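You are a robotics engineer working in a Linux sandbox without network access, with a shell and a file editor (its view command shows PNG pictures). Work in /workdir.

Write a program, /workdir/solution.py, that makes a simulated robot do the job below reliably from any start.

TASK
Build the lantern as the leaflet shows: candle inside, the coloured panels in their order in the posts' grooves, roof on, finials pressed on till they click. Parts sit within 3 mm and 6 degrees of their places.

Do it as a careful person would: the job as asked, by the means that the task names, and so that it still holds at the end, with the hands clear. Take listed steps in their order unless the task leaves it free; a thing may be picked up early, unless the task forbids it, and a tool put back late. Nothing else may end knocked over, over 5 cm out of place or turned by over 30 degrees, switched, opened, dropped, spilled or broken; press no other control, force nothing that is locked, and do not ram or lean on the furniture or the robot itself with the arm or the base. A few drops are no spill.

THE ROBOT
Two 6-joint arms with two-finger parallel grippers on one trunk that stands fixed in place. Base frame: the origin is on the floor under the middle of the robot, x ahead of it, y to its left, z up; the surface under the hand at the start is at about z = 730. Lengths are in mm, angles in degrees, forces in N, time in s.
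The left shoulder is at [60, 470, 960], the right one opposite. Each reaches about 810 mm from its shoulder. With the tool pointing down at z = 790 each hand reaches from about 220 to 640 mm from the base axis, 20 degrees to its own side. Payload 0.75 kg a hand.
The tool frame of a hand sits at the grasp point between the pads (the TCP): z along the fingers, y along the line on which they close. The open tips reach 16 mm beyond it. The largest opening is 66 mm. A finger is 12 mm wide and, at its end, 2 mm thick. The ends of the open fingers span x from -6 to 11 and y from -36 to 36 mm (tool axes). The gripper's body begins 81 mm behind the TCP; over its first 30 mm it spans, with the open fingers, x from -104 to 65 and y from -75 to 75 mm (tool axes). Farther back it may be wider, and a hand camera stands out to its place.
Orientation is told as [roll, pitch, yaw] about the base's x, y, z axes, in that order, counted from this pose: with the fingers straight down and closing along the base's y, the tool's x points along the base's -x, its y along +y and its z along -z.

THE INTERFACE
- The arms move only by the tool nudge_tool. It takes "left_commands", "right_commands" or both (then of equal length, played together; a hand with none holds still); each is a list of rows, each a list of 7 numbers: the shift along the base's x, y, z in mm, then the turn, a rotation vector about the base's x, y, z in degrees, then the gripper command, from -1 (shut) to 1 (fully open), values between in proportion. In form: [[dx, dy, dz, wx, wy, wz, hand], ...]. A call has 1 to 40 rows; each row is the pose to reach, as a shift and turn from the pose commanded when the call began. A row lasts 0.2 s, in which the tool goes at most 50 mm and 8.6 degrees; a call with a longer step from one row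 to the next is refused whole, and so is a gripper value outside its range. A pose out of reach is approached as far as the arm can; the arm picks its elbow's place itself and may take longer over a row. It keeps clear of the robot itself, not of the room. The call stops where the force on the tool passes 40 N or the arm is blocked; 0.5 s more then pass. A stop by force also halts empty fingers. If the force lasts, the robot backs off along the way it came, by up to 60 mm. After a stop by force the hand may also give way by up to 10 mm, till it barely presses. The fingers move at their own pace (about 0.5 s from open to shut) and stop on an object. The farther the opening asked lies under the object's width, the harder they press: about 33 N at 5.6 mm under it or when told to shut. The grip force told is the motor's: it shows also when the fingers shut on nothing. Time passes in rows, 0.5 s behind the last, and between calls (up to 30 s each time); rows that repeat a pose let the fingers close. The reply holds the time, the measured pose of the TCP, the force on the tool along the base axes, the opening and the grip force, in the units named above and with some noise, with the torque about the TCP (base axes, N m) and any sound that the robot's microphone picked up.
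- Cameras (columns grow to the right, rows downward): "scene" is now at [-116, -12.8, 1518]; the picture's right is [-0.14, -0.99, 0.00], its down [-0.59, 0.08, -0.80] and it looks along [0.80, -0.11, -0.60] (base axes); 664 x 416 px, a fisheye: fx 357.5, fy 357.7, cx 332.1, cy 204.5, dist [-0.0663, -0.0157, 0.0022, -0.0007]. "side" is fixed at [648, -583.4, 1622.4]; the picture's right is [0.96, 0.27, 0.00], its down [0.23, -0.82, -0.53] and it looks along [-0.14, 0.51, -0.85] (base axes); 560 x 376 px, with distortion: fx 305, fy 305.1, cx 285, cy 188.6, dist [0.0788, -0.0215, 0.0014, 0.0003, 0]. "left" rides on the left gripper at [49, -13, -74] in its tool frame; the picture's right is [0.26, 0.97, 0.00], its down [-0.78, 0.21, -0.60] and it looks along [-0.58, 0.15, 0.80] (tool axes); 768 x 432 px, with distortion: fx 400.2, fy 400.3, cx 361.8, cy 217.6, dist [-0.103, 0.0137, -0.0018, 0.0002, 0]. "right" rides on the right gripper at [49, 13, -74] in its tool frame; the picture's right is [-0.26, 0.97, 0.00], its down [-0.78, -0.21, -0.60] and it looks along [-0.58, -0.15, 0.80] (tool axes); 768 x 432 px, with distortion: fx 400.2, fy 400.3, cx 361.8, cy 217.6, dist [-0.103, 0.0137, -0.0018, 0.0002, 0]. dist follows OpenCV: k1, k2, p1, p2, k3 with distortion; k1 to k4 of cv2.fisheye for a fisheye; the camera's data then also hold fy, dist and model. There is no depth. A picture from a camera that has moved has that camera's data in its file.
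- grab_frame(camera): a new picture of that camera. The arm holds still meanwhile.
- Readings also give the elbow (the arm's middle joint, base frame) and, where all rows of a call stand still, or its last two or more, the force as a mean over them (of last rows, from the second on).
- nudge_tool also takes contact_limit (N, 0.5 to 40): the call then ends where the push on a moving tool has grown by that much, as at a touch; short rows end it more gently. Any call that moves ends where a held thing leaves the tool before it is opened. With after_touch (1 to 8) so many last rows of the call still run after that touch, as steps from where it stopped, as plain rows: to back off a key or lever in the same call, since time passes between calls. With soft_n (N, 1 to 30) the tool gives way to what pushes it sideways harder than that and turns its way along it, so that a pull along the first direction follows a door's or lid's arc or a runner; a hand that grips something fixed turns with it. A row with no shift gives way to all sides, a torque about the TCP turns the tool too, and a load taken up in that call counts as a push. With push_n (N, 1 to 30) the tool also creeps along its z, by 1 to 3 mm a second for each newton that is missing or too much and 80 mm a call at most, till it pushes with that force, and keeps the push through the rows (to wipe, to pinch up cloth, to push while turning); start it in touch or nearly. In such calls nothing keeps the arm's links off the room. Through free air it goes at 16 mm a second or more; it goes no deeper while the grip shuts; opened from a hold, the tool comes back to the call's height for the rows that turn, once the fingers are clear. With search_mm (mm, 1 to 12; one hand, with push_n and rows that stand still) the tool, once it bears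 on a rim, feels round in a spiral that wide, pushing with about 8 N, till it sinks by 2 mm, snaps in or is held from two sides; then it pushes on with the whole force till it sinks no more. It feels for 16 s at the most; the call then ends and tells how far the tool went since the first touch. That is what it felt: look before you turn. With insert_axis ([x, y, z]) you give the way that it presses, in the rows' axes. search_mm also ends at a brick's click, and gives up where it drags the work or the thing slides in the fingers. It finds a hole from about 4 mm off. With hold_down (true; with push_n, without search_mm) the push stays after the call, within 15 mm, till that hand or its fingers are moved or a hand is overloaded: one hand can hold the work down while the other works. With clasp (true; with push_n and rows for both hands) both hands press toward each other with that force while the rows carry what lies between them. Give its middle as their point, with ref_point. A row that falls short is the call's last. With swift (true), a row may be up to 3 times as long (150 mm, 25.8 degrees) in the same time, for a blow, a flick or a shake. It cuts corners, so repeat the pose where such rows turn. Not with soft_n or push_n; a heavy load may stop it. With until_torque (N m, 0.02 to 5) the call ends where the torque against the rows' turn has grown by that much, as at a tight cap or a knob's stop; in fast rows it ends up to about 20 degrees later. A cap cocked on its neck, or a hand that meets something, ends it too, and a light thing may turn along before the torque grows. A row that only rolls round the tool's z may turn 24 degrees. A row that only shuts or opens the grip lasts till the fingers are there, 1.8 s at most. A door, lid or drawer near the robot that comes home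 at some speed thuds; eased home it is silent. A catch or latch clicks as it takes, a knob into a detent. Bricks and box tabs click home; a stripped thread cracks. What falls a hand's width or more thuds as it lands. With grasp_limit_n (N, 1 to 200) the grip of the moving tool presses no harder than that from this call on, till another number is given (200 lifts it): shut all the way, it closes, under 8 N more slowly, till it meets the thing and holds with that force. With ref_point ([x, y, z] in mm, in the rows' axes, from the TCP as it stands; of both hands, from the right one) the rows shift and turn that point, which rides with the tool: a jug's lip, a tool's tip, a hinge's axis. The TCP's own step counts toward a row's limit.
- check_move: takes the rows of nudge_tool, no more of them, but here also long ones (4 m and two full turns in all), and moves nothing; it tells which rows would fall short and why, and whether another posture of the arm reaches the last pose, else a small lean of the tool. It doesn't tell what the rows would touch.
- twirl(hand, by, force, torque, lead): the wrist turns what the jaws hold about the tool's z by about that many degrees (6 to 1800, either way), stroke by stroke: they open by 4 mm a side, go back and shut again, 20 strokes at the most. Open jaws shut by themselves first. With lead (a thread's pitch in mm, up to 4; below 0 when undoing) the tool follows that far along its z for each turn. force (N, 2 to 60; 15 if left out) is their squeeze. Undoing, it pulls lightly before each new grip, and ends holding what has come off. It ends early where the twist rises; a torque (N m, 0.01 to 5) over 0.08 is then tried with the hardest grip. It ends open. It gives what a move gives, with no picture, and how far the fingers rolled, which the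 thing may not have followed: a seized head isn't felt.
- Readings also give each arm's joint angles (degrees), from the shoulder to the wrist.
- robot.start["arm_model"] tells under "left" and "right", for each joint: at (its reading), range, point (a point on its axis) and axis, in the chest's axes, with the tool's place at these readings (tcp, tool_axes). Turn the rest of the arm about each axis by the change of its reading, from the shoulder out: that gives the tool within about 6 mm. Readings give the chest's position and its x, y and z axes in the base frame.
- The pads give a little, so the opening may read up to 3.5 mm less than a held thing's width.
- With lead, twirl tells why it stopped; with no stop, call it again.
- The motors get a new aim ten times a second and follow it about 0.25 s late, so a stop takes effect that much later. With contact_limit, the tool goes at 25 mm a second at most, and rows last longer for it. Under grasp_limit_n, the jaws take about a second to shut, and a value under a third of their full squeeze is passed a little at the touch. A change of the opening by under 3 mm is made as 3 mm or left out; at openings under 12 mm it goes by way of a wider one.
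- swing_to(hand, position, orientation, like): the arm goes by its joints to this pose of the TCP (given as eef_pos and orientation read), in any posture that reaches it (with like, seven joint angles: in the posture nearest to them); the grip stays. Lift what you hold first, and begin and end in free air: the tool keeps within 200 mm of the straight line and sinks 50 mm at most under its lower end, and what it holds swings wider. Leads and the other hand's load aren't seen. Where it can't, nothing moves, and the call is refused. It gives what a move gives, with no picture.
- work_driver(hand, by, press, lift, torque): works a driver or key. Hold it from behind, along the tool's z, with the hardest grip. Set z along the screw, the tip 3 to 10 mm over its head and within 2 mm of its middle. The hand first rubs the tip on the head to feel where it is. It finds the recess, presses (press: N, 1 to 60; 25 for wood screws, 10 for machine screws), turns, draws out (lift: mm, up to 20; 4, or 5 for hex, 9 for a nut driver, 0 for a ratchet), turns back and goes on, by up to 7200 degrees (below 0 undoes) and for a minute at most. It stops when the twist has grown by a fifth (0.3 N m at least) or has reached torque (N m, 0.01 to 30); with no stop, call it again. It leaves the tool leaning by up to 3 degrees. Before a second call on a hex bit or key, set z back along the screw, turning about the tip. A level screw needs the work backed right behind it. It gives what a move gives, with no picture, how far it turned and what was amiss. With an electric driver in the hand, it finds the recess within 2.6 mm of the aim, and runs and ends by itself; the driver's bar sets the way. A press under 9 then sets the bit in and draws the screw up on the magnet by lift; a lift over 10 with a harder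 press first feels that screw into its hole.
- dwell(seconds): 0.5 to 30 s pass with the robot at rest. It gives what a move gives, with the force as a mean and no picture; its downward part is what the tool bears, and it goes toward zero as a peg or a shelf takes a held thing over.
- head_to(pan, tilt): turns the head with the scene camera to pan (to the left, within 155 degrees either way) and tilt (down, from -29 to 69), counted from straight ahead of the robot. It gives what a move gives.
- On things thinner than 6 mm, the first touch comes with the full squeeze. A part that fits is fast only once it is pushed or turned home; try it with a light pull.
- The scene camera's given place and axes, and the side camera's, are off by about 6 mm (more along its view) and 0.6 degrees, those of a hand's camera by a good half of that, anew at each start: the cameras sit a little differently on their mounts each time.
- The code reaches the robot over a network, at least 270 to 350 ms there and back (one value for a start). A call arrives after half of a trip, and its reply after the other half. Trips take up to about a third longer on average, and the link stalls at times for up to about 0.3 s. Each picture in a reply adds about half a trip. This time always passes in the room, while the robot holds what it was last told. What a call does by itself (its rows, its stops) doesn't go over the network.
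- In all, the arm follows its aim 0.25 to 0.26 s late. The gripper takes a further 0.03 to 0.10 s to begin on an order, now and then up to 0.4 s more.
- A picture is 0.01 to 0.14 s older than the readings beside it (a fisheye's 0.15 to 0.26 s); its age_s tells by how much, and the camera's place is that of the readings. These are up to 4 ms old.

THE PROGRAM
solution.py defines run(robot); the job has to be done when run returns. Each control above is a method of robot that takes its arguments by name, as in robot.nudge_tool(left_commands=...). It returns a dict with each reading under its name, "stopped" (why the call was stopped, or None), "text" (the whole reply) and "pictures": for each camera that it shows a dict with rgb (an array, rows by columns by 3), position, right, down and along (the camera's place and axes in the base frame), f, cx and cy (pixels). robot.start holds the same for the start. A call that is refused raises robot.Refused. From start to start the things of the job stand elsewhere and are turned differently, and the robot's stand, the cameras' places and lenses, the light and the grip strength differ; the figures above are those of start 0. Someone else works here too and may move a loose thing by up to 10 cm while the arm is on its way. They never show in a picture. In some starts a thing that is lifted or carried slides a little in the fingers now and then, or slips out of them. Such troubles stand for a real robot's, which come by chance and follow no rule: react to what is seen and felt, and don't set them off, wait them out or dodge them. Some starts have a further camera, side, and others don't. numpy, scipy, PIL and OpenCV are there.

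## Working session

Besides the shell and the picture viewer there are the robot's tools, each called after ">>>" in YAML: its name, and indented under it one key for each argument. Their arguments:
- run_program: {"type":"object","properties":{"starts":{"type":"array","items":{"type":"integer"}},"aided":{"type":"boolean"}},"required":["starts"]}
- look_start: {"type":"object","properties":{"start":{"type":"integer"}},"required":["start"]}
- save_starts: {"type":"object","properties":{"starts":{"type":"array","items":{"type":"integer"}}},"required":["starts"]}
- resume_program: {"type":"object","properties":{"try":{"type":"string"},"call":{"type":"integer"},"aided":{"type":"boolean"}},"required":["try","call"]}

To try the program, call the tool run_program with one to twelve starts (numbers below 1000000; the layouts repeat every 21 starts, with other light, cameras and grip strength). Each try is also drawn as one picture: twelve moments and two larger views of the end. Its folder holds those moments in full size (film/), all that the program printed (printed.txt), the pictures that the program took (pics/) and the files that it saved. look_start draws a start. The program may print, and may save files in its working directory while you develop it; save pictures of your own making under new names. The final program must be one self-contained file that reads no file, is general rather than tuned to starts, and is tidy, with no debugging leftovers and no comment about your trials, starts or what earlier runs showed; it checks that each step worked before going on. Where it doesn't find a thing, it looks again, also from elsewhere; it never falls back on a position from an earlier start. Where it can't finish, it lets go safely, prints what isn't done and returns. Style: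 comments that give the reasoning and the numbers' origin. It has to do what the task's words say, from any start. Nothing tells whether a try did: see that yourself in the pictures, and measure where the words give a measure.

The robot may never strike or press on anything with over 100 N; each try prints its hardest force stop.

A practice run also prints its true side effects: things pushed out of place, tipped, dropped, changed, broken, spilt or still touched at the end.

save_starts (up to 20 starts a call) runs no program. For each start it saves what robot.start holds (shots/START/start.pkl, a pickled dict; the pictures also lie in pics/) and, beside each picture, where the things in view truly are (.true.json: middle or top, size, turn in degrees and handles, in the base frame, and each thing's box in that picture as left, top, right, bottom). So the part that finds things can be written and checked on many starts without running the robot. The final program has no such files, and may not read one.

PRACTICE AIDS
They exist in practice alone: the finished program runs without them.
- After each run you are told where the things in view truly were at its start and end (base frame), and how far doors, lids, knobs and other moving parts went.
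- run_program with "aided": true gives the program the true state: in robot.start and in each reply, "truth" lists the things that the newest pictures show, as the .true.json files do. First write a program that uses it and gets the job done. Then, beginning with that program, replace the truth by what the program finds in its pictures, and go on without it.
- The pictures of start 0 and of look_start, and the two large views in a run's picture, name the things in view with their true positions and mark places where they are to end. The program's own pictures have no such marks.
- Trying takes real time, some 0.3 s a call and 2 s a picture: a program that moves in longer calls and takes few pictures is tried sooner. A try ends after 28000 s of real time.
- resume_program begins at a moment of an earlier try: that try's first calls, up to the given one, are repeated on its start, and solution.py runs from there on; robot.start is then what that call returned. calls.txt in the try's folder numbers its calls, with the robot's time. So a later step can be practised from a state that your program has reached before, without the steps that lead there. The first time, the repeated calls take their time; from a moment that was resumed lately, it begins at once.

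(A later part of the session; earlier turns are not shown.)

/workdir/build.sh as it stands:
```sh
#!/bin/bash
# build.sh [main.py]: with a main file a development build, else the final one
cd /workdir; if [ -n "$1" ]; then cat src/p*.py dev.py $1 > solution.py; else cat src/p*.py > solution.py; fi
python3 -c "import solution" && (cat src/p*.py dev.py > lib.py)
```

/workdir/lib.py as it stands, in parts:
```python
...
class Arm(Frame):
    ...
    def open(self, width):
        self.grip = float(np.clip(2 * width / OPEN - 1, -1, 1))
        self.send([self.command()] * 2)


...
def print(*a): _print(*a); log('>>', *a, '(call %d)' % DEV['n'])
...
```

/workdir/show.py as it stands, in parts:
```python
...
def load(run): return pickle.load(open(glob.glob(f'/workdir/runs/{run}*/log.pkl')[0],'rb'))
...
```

View /workdir/runs/050_start229/film.png

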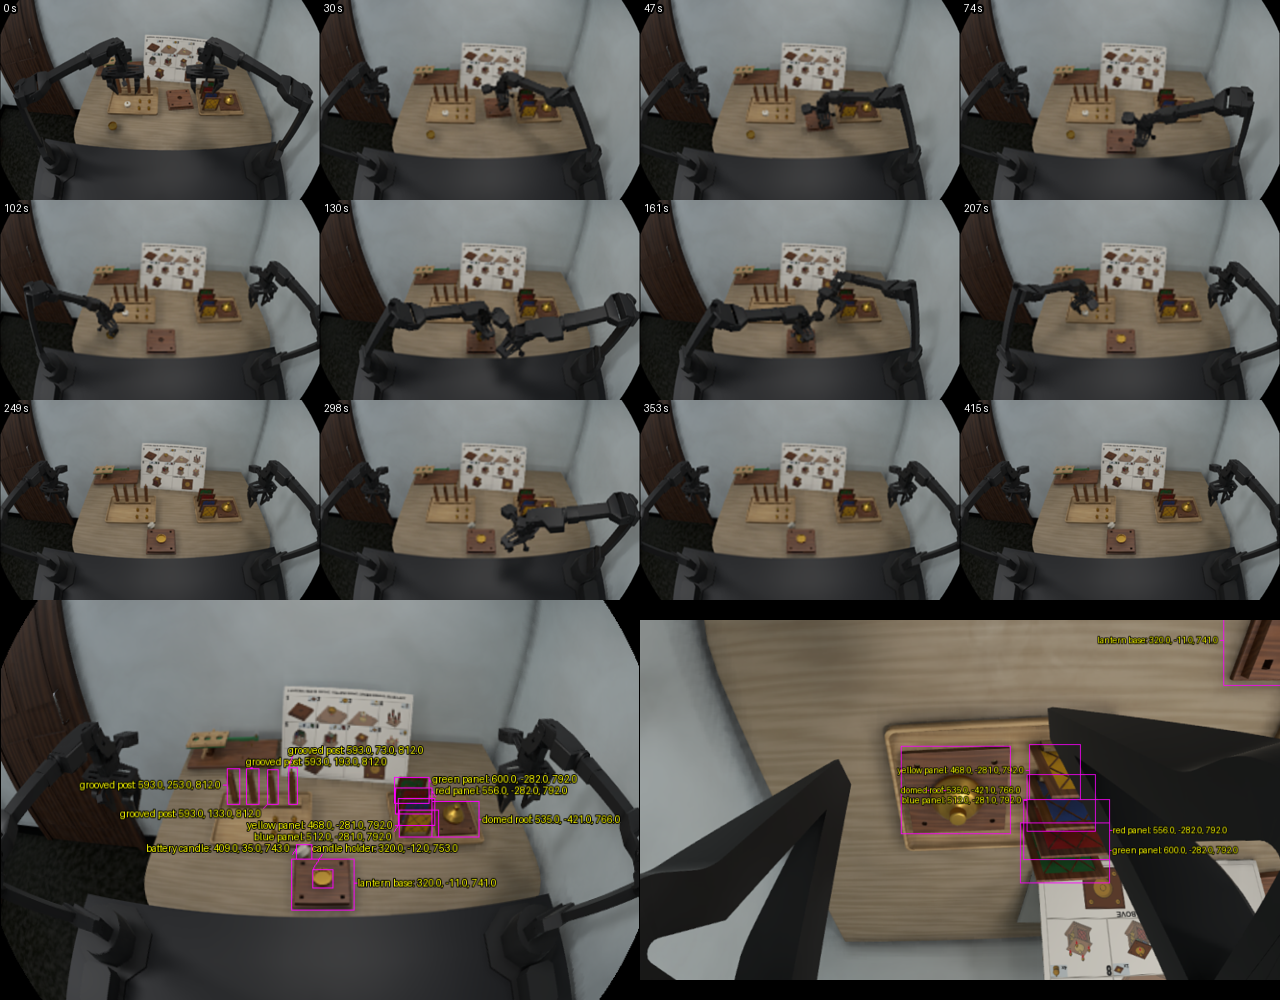

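```bash
cd /workdir && python3 sp.py 050_start229 && python3 sp.py 050_start229 21 22 23 24 25 26 -n 2
```

```text
0:007_scene/c6 1:010_right/c8 2:012_right/c10 3:015_right/c12 4:043_right/c34 5:046_right/c36 6:050_left/c39 7:052_left/c41 8:057_left/c44 9:059_left/c46 10:073_right/c57 11:074_left/c58 12:084_right/c66 13:085_left/c67 14:088_right/c69 15:089_left/c70 16:099_right/c79 17:100_left/c80 18:103_right/c83 19:104_left/c84 20:109_right/c88 21:116_left/c93 22:121_left/c97 23:145_right/c118 24:151_scene/c123 25:154_left/c126 26:160_scene/c131 27:162_left/c133 28:168_left/c138 29:170_left/c140 30:174_right/c143 31:176_right/c145 32:179_left/c148 33:182_left/c150 34:187_left/c155 35:191_right/c158 36:193_right/c160 37:196_left/c163 38:198_left/c165 39:202_right/c168 40:204_right/c170 41:207_left/c173 42:210_left/c175 43:213_right/c178 44:215_right/c180 45:218_scene/c183 46:220_left/c185 47:225_scene/c190 48:227_left/c192
```

View /workdir/v/a.png

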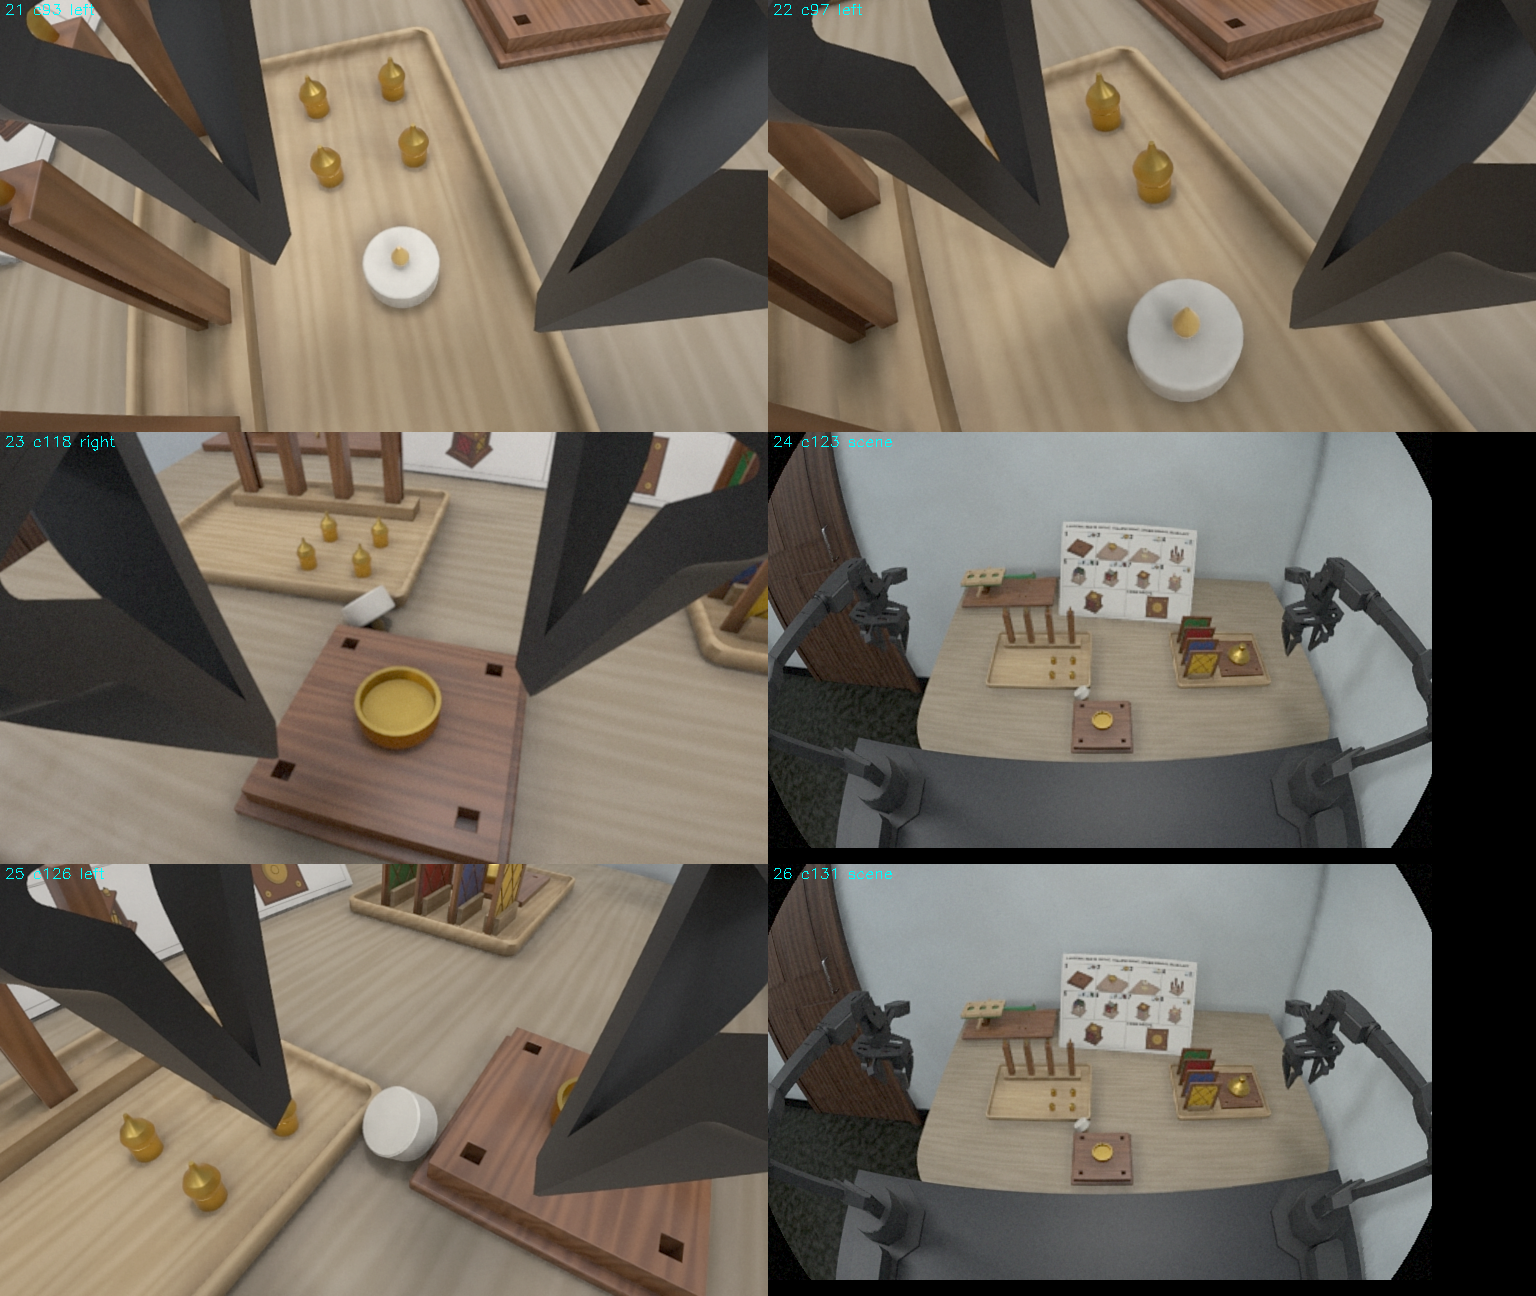

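```bash
cd /workdir && grep -n "^CANDLE" bak/src_0*/p6_skills.py; for d in runs/0[2-5]*; do n=$(grep -c "left the tool" $d/printed.txt 2>/dev/null); if [ "${n:-0}" -gt 0 ]; then echo "$d: $(grep -A1 'left the tool' $d/printed.txt | head -2 | cut -c1-150 | tr '\n' '|') => $(tail -1 $d/printed.txt | cut -c1-60)"; fi; done; ls -d runs/0[2-5]* | wc -l
```

```text
bak/src_027/p6_skills.py:26:CANDLE = Kind(38, [(0, 0, 17)], ROUND, entry=7.4, slack=1.2)   # it has 2.3 mm, but is to stand in the middle
bak/src_029/p6_skills.py:26:CANDLE = Kind(38, [(0, 0, 17)], ROUND, entry=7.4, slack=1.2)   # it has 2.3 mm, but is to stand in the middle
bak/src_031/p6_skills.py:27:CANDLE = Kind(38, [(0, 0, 17)], ROUND, entry=7.4, slack=1.2)   # 2.3 mm in the holder, which may be 1 mm off
bak/src_032/p6_skills.py:27:CANDLE = Kind(38, [(0, 0, 17)], ROUND, entry=7.4, slack=1.2)   # 2.3 mm in the holder, which may be 1 mm off
bak/src_042/p6_skills.py:28:CANDLE = Kind(38, [(0, 0, 17)], ROUND, entry=7.4, slack=1.2)   # 2.3 mm in the holder, which may be 1 mm off
bak/src_045/p6_skills.py:28:CANDLE = Kind(38, [(0, 0, 17)], ROUND, entry=7.4, slack=1.2)   # 2.3 mm in the holder, which may be 1 mm off
bak/src_046/p6_skills.py:28:CANDLE = Kind(38, [(0, 0, 17)], ROUND, entry=7.4, slack=1.2)   # 2.3 mm in the holder, which may be 1 mm off
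bak/src_050/p6_skills.py:29:CANDLE = Kind(38, [(0, 0, 17.5)], ROUND, entry=7.4, slack=1.2)   # 2.3 mm in the holder, which may be 1 mm off
runs/024_start0:    [call 713] stopped in row 12 (left hand): the held thing left the tool; the commanded pose is now the measured one stopped in row 12 (left hand): t|off [-2.4  4.6 -2.3 -1.3 -1.3  0.1] [ 2.9 -5.9  1.4] [ 0. -0.  0. -0. -0. -0.] 8.5 None| => cpu 0 s, 0 pictures
runs/027_start10: Trying again: the left arm was stopped (stopped in row 1 (left hand): the held thing left the tool; the commanded pose is now the measured one)|Trying again: the left arm was stopped (stopped in row 12 (left hand): the force on the tool passed its limit at 46 N (the readings are from after the| => cpu 202 s, 193 pictures, last: take finial, press [26]
runs/027_start11: Trying again: the left arm was stopped (stopped in row 1 (left hand): the held thing left the tool; the commanded pose is now the measured one)|cpu 164 s, 177 pictures, last: done, press [14, 29, 15]| => cpu 164 s, 177 pictures, last: done, press [14, 29, 15]
runs/027_start16: Trying again: the right arm was stopped (stopped in row 3 (right hand): the held thing left the tool; the commanded pose is now the measured one)|cpu 154 s, 172 pictures, last: done, press [18, 22, 4]| => cpu 154 s, 172 pictures, last: done, press [18, 22, 4]
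runs/042_start158: Trouble: the right arm fell short (stopped in row 2 (right hand): the held thing left the tool; the commanded pose is now the measured one)|Trouble: the base is not where it was| => cpu 190 s, 226 pictures, last: done, press [13, 23, 24, 24]
runs/043_start168: Trouble: the right arm fell short (stopped in row 6 (right hand): the held thing left the tool; the commanded pose is now the measured one)|Trouble: the roof is not where it was| => cpu 286 s, 192 pictures, last: done, press [16, 36, 21, 21]
runs/050_start229: Trouble: the left arm fell short (stopped in row 18 (left hand): the held thing left the tool; the commanded pose is now the measured one)|Trouble: the candle is not where it was| => Not done: a candle is not in place; a post is not in place; 
154
```

```bash
cd /workdir && sed -n 92,120p runs/050_start229/calls.txt | cut -c1-220; cat dev.py; cat x0.py x7.py
```

```text
92 183.9 s nudge_tool
93 184.3 s grab_frame
94 186.4 s nudge_tool
95 195.6 s nudge_tool
96 197.4 s nudge_tool
97 197.7 s grab_frame
98 199.6 s nudge_tool
99 201.4 s nudge_tool
100 202.8 s nudge_tool
101 203.8 s nudge_tool
102 205.5 s nudge_tool
103 206.7 s nudge_tool
104 208.1 s nudge_tool
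105 209.5 s nudge_tool
106 210.6 s nudge_tool
107 211.7 s nudge_tool
108 213.7 s nudge_tool
109 216.1 s nudge_tool
110 217.6 s nudge_tool
111 219.1 s nudge_tool
112 224.2 s nudge_tool
113 225.5 s nudge_tool
114 227.2 s nudge_tool
115 229.9 s nudge_tool
116 234.2 s nudge_tool
117 238.2 s nudge_tool
118 238.6 s grab_frame
119 241.2 s nudge_tool
120 243.7 s nudge_tool
# ===== development hooks (not part of the final program) =====
import pickle, time, traceback, re, io, sys
np.set_printoptions(suppress=True, linewidth=200, precision=2)
DEV = dict(calls=[], pics=[], marks=[], truth={}, n=0, lines=[], job=None, shapes={}, keep=[])
def log(*a): DEV['lines'].append(' '.join(map(str, a)))
_print = print
def print(*a): _print(*a); log('>>', *a, '(call %d)' % DEV['n'])
def strip(r): return {k: v for k, v in r.items() if k not in ('pictures', 'text', 'arm_model')}
class Recorder:
    def __init__(s, robot):
        s._r = robot; s.start = robot.start; s.Refused = robot.Refused; s.note(robot.start)
    def note(s, r):
        if r.get('truth'): DEV['truth'] = r['truth']
    def __getattr__(s, name):
        def call(**kw):
            DEV['n'] += 1
            if DEV['n'] > DEV.get('limit', 2600): raise SystemExit('watchdog')
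            r = getattr(s._r, name)(**kw); s.note(r)
            DEV['calls'].append(dict(n=DEV['n'], name=name, kw=kw, r=strip(r)))
            if name == 'grab_frame': DEV['raw'] = r['pictures'][kw['camera']]; DEV['rawtruth'] = r.get('truth')
            if r.get('heard') or r.get('stopped'): log('   [call %d]' % DEV['n'], 'heard', r.get('heard'), 'stopped', r.get('stopped'))
            return r
        return call
KINDS = 'BASE HOLDER CANDLE POST PANEL ROOF FINIAL ASTRIDE'.split()
SPOTS = np.array(list(itertools.product(range(DECK_FRONT, FAR, 4), range(-560, 420, 4), [0.0])))
class _Pk(pickle.Pickler):
    def persistent_id(s, o):
        if isinstance(o, Recorder): return 'robot'
        if isinstance(o, np.ndarray) and o.ndim == 3 and o.dtype == np.uint8: return 'rgb'
        if isinstance(o, type) and globals().get(o.__name__) is o and o.__module__ == Rig.__module__: return ('class', o.__name__)
        if isinstance(o, np.ndarray) and o.ndim == 2 and len(o) > 9000 and o.shape[1] == 3: return 'spots'
        if isinstance(o, Shape): return ('shape', DEV['shapes'].get(id(o)))
        if isinstance(o, Kind): return ('kind', [k for k in KINDS if globals()[k] is o][0])
class _Un(pickle.Unpickler):
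    def persistent_load(s, k):
        if k == 'robot': return s.robot
        if k == 'rgb': return None
        if k == 'spots': return SPOTS
        return None if k[1] is None else eval(re.sub(r'post_shape.*', 'post_shape()', k[1]))
    def find_class(s, m, n): return globals()[n] if n in globals() and not m.startswith(('numpy', 'builtins', 'collections')) else super().find_class(m, n)
for _n in [n for n in list(globals()) if n.endswith('_shape') and n != 'hand_shape']:
    @functools.lru_cache(None)
    def _w(*a, _f=globals()[_n], _n=_n, **k):
        s = _f(*a, **k); DEV['shapes'][id(s)] = '%s(*%r, **%r)' % (_n, a, k); DEV['keep'].append(s); return s
    globals()[_n] = _w
def freeze(o):
    import zlib; f = io.BytesIO(); _Pk(f).dump(o); return zlib.compress(f.getvalue(), 1)
def thaw(b, robot=None):
    import zlib; u = _Un(io.BytesIO(zlib.decompress(b) if b[:1] == b'x' else b)); u.robot = robot; return u.load()
def _hook():
    see, match0 = Rig.measure, match
    def logged(self, v):
        if hasattr(v, 'log') or DEV.get('raw') is None: return v
        raw = DEV['raw']
        v.log = dict(n=DEV['n'], i=len(DEV['pics']), state=freeze(self), png=cv2.imencode('.png', raw['rgb'])[1], meta={k: x for k, x in raw.items() if k != 'rgb'}, fits=[], truth=DEV.get('rawtruth'),
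                     cam=[n for n, c in (('left', self.left.camera), ('right', self.right.camera)) if c is v.camera] or ['scene'])
        DEV['pics'].append(v.log); return v
    for n in 'picture', 'overview': setattr(Rig, n, lambda self, *a, _f=getattr(Rig, n), **k: logged(self, _f(self, *a, **k)))
    def match2(view, shape, expected, spread, *a, **k):
        t = time.process_time(); r = match0(view, shape, expected, spread, *a, **k)
        DEV['last'] = dict(expected=expected, spread=spread, T=r[0], info=r[1], found=r[2], surprise=r[3], more=r[4:], dt=time.process_time() - t,
            uv0=view.pixels(apply(expected, view.edges(shape, expected)[0])).astype(np.float32), uv=view.pixels(apply(r[0], view.edges(shape, r[0])[0])).astype(np.float32))
        return r
    def see2(self, view, frame, *a, **k):
        logged(self, view); DEV['last'] = None; r = see(self, view, frame, *a, **k); d = DEV['last']; name = getattr(frame, 'name', 'whole' if frame is self.whole else 'fingers'); i = view.log['i'] if hasattr(view, 'log') else -1
        if d and hasattr(view, 'log'): view.log['fits'].append(dict(d, name=name, ok=r))
        if d: log('   pic %d %s: %s found %.2f surprise %.1f n %d move %s %s' % (i, name, r, d['found'], d['surprise'], len(d['uv']), untwist(inv(d['expected']) @ d['T']).round(1), np.round(d['more'], 2) if d['more'] else ''))
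        else: log('   pic %d %s: not in view' % (i, name))
        return r
    Rig.measure = see2; globals()['match'] = match2
    def reporting(n, f):
        def g(self, *a, **k):
            r = f(self, *a, **k)
            log('  ', n, 'off', offset(self.goal(), self.part.world()).round(1), 'h %.1f a %.1f' % (self.height(), self.aside()), 'F', self.arm.force, 'call', DEV['n']); return r
        return g
    for n in 'look', 'steer', 'rub', 'peck', 'watch': setattr(Fitting, n, reporting(n, getattr(Fitting, n)))
    plan, nxt, holds, press0, grip0 = Job.plan, Job.next_step, Seat.holds, press, grip
    def plan2(self, parts, seats):
        t = time.process_time(); part, seat, arm, grasp, spin = r = plan(self, parts, seats)
        log('  plan', part.name, part.at().round(), '->', seat.place()[:3, 3].round(), arm.side, 'lean %.0f' % tilt(grasp @ DOWN), 'pads', (grasp @ PADS)[:3, 3].round(), 'yaws', round(heading(-(part.world() @ grasp)[:3, 0])), round(heading(-(seat.place() @ turn(z=spin) @ grasp)[:3, 0])), '%.1fs' % (time.process_time() - t)); return r
    def nxt2(self):
        r = nxt(self); f = getattr(r, 'func', r); text = f.__name__ + ' ' + (self.fitting.part.name if self.fitting else r.args[0][0].name if hasattr(r, 'args') else '') if r else 'done'
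        if not DEV['marks'] or DEV['marks'][-1]['n'] != DEV['n']: mark(self, text)
        return r
    def holds2(self, part): log('  RESULT', part.name, np.round(self.error(part), 1)); return holds(self, part)
    def press2(rig, finial):
        n = len(DEV['calls']); press0(rig, finial); C = [c['r'] for c in DEV['calls'][n:] if c['name'] == 'nudge_tool']
        F = [max(c['left_contact_force'][2], c['right_contact_force'][2]) for c in C]; log('  PRESS', np.round(F[-18:]).astype(int), 'clicks', rig.clicks); DEV.setdefault('press', []).append(round(max(F)))
    def grip2(rig, arm, part, grasp):
        try: grip0(rig, arm, part, grasp)
        finally: log('  grip', arm.opening, rig.reply[arm.side + '_finger_force'], 'call', DEV['n'])
    best0, place0, grooves0 = Search.best, Search.place, read_grooves
    def best2(self, p): r = best0(self, p); DEV['score'] = DEV.get('score', []) + [(p.name, round(float(r[0]), 2))]; return r
    def against(p):
        T = [t for t in DEV['truth'] if t['name'].endswith(p.name)]
        if not T: return p.at().round()
        t = min(T, key=lambda t: norm(p.at()[:2] - t['centre'][:2])); return '%s err %s yaw %.0f true %s tilt %s' % (p.at().round(), (p.at(*p.shape.middle()) - t['centre']).round(), heading(p.world()[:3, 0]), t.get('yaw'), t.get('tilt'))
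    def place2(self, parts):
        DEV['score'] = []; lost = [p for p in parts if p.lost]; place0(self, parts)
        for p in lost: log('  SEARCH pic', len(DEV['pics']) - 1, p.name, 'lost' if p.lost else against(p), [s for n, s in DEV['score'] if n == p.name])
    def grooves2(rig, p): grooves0(rig, p); log('  GROOVES', against(p))
    Search.best, Search.place = best2, place2; globals()['read_grooves'] = grooves2
    Job.plan, Job.next_step, Seat.holds = plan2, nxt2, holds2; globals().update(press=press2, grip=grip2)
_hook()
def mark(job, text):
    f = job.fitting; rest = {k: v for k, v in vars(job).items() if k not in ('seats', 'fitting')}
    state = freeze((rest, [s.part for s in job.seats], f and (f.arm, f.part, job.seats.index(f.seat), f.spin)))
    DEV['marks'].append(dict(n=DEV['n'], text=text, state=state)); log('== call %d t %.0f: %s' % (DEV['n'], job.rig.reply['time'], text))
def revive(m, robot=None):
    rest, parts, f = thaw(m['state'], robot); job = Job.__new__(Job); vars(job).update(rest); job.seats = lantern(job.base)
    for s, p in zip(job.seats, parts): s.part = p
    job.fitting = f and Fitting(job.rig, f[0], f[1], job.seats[f[2]], f[3]); return job
def resume(robot, folder, n):
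    job = revive([m for m in pickle.load(open('/workdir/runs/%s/log.pkl' % folder, 'rb'))['marks'] if m['n'] == n][-1], robot)
    DEV['n'] = n; job.rig.reply = robot.start
    for arm in job.rig.arms: arm.refresh()
    return job
FROM = None; _run = run
def run(robot):
    t = time.process_time(); robot = Recorder(robot)
    try:
        if FROM:
            job = resume(robot, *FROM); Job.__init__ = lambda self, robot: vars(self).update(vars(job))
            rest = Rig.rest; Rig.rest = lambda *a: setattr(Rig, 'rest', rest)
        globals().get('main', _run)(robot)
    except BaseException: text = traceback.format_exc(); log(text); _print(text[-200:])
    pickle.dump({k: DEV[k] for k in ('calls', 'pics', 'marks')}, open('log.pkl', 'wb')); open('dev.txt', 'w').write('\n'.join(DEV['lines']) + '\n')
    _print('cpu %.0f s, %d pictures, last: %s, press %s' % (time.process_time() - t, len(DEV['pics']), DEV['marks'] and DEV['marks'][-1]['text'], DEV.get('press')))
def true_pose(t):
    foot = t['foot_top_z'][0] + (TENON if 'post' in t['name'] else 0)
    return shift(*t['centre'][:2], foot) @ turn(z=(t['yaw'] + 45) % 90 - 45 if 'base' in t['name'] else t['yaw'])
# tips panels in their rack behind the program's back
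_take=Job.take; DONE=set()
def take2(self,seats):
    rig=self.rig; k=int(abs(rig.robot.start['right_eef_pos'][0])*10)%2+2; name=seats[0].name
    victims={0:{'green panel':['red panel']},1:{'green panel':['red panel']},2:{'blue panel':['blue panel'],'green panel':['green panel']},3:{'blue panel':['yellow panel'],'green panel':['red panel']}}[k].get(name,[])
    if name not in DONE:
        DONE.add(name)
        for v in victims:
            p=[p for p in rig.parts if p.name==v][0]; spots=PANEL.spots; PANEL.spots=spots[1:]
            _,arm,grasp,_=plan_grasp(rig,p,PANEL,p.world(),[0]); PANEL.spots=spots
            rig.rest(rig.other(arm)); self.inspect(arm,p,30); reach(rig,arm,p,grasp,18); T=arm.world()
            arm.follow(shift(x=22)@T,3); arm.follow(shift(x=14)@T,3,touching=True); draw_back(arm); rig.rest(arm); rig.overview()
            log('  TIPPED',k,v,[(t['name'][:3],t['centre'],t['tilt']) for t in DEV['truth'] if 'panel' in t['name']])
    _take(self,seats)
Job.take=take2
_nxt=Job.next_step
DEV['limit']=1800
```

>>> look_start:
  start: 230

```text
time: 0.0
left_eef_pos: [334.0, 117.1, 1013.4]
left_orientation: [0.7, 0.4, -0.1]
left_contact_force: [0.1, 0.6, -0.5]
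left_wrist_torque: [-0.01, 0.01, 0.03]
left_opening: 66.0
left_finger_force: 0.1
left_joint angles: [52.2, 18.2, 0.0, 74.4, 0.0, 88.3, 52.1]
left_elbow: [151.8, 350.9, 1226.9]
right_eef_pos: [325.6, -138.4, 1018.2]
right_orientation: [-0.5, 0.5, 0.1]
right_contact_force: [-0.1, -0.7, -0.3]
right_wrist_torque: [-0.03, -0.02, -0.01]
right_opening: 66.0
right_finger_force: 0.1
right_joint angles: [51.2, 13.5, 0.0, 80.2, 0.1, 87.0, 51.1]
right_elbow: [140.1, -370.0, 1238.0]
chest position: [-0.0, -0.0, 959.9]
chest axes: [[1.0, 0.0, 0.0], [0.0, 1.0, 0.0], [0.0, 0.0, 1.0]]
head pan, tilt: [1.8, 68.2]
pictures: runs/051_start230/pics/000_scene.png, runs/051_start230/pics/000_right.png, runs/051_start230/pics/000_left.png, runs/051_start230/pics/000_side.png
```

View /workdir/runs/050_start230/film.png

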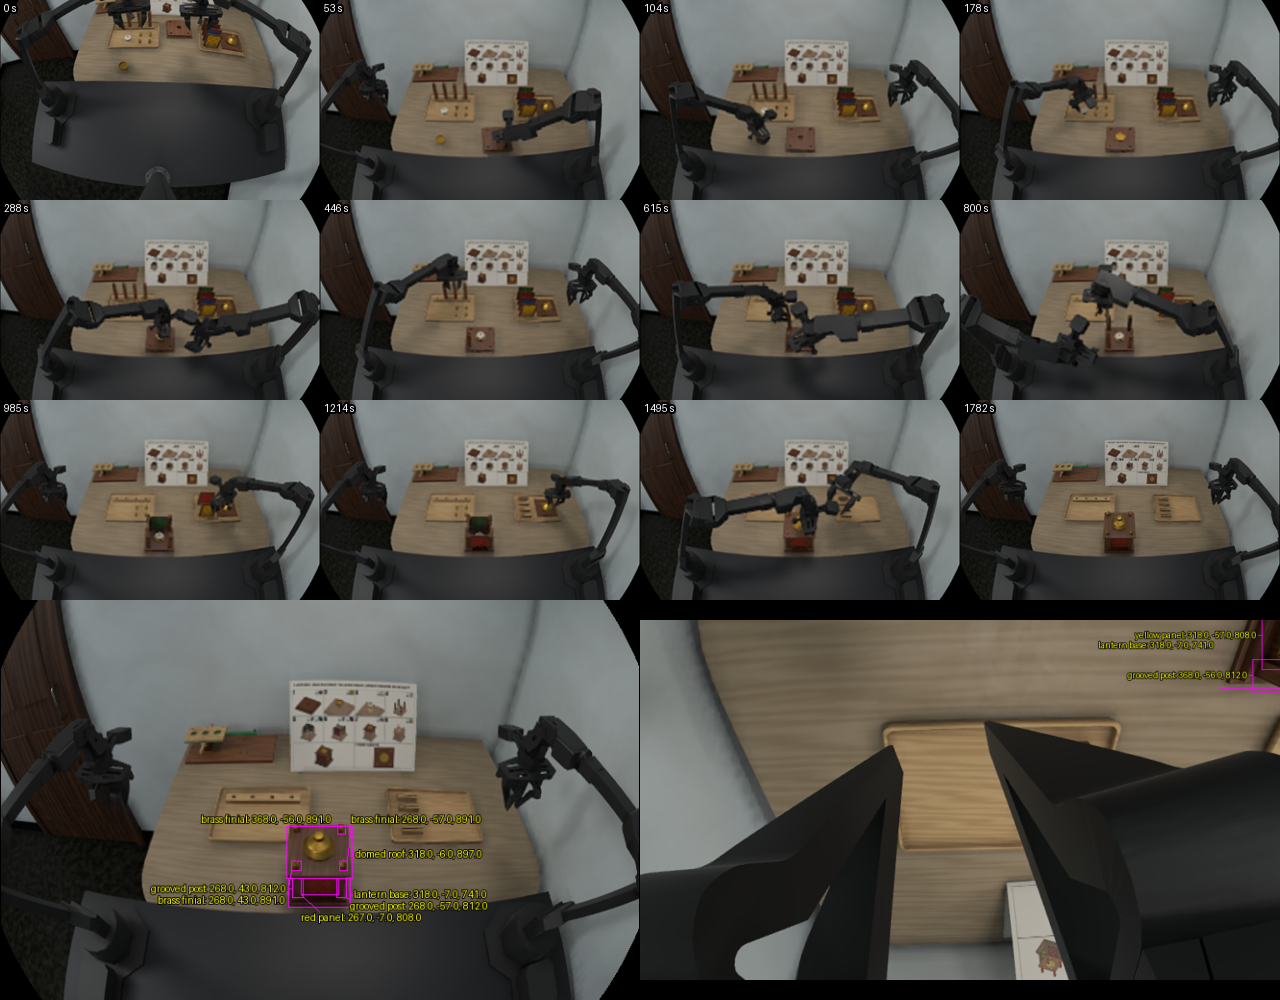

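View /workdir/runs/051_start230/pics/000_side.png

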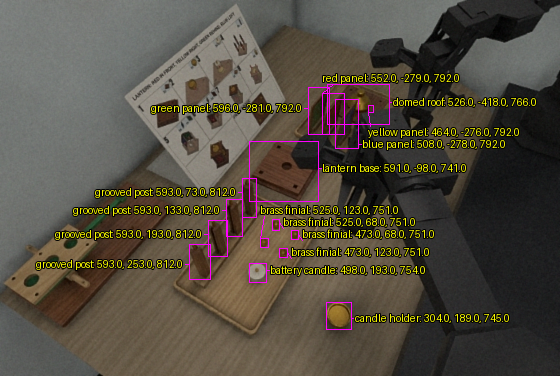

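```bash
cd /workdir && python3 - <<'E'
import json,glob
f=glob.glob('shots/20/pics/*side*.true.json')+glob.glob('shots/20/pics/*scene*.true.json')
d=json.load(open(f[0])); 
print(type(d), list(d)[:5] if isinstance(d,dict) else len(d))
T=d if isinstance(d,list) else d[list(d)[0]]
for t in T[:3]: print(t)
E
```

```text
<class 'dict'> ['time_s', 'things']Traceback (most recent call last):
  File "<stdin>", line 6, in <module>
TypeError: 'float' object is not subscriptable
```

```bash
cd /workdir && cp solution.py bak/final_050.py && ./build.sh x0.py && cat x0.py | head -5; cat st4.py | head -40
```

```text
import sys,glob,re
# per run: calls spent per step, pecks
for d in sorted(sum([glob.glob('runs/%s*'%a) for a in sys.argv[1:]],[])):
    try: L=open(d+'/dev.txt').read().split('\n')
    except Exception: continue
    out=[];cur=None
    for l in L:
        m=re.match(r'== call (\d+) t (\d+): (\S+) ?(.*)',l)
        if m:
            if m[3]=='set_in': cur=[m[4][:2],0]; out.append(cur)
            else: cur=None
        elif cur and l.startswith('   peck'): cur[1]+=1
    tr=[l[12:50] for l in L if l.startswith('>> Trouble')]
    print(d[5:].replace('start',''),' '.join('%s%d'%tuple(o) for o in out),'|',len(tr),tr[:2])
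```

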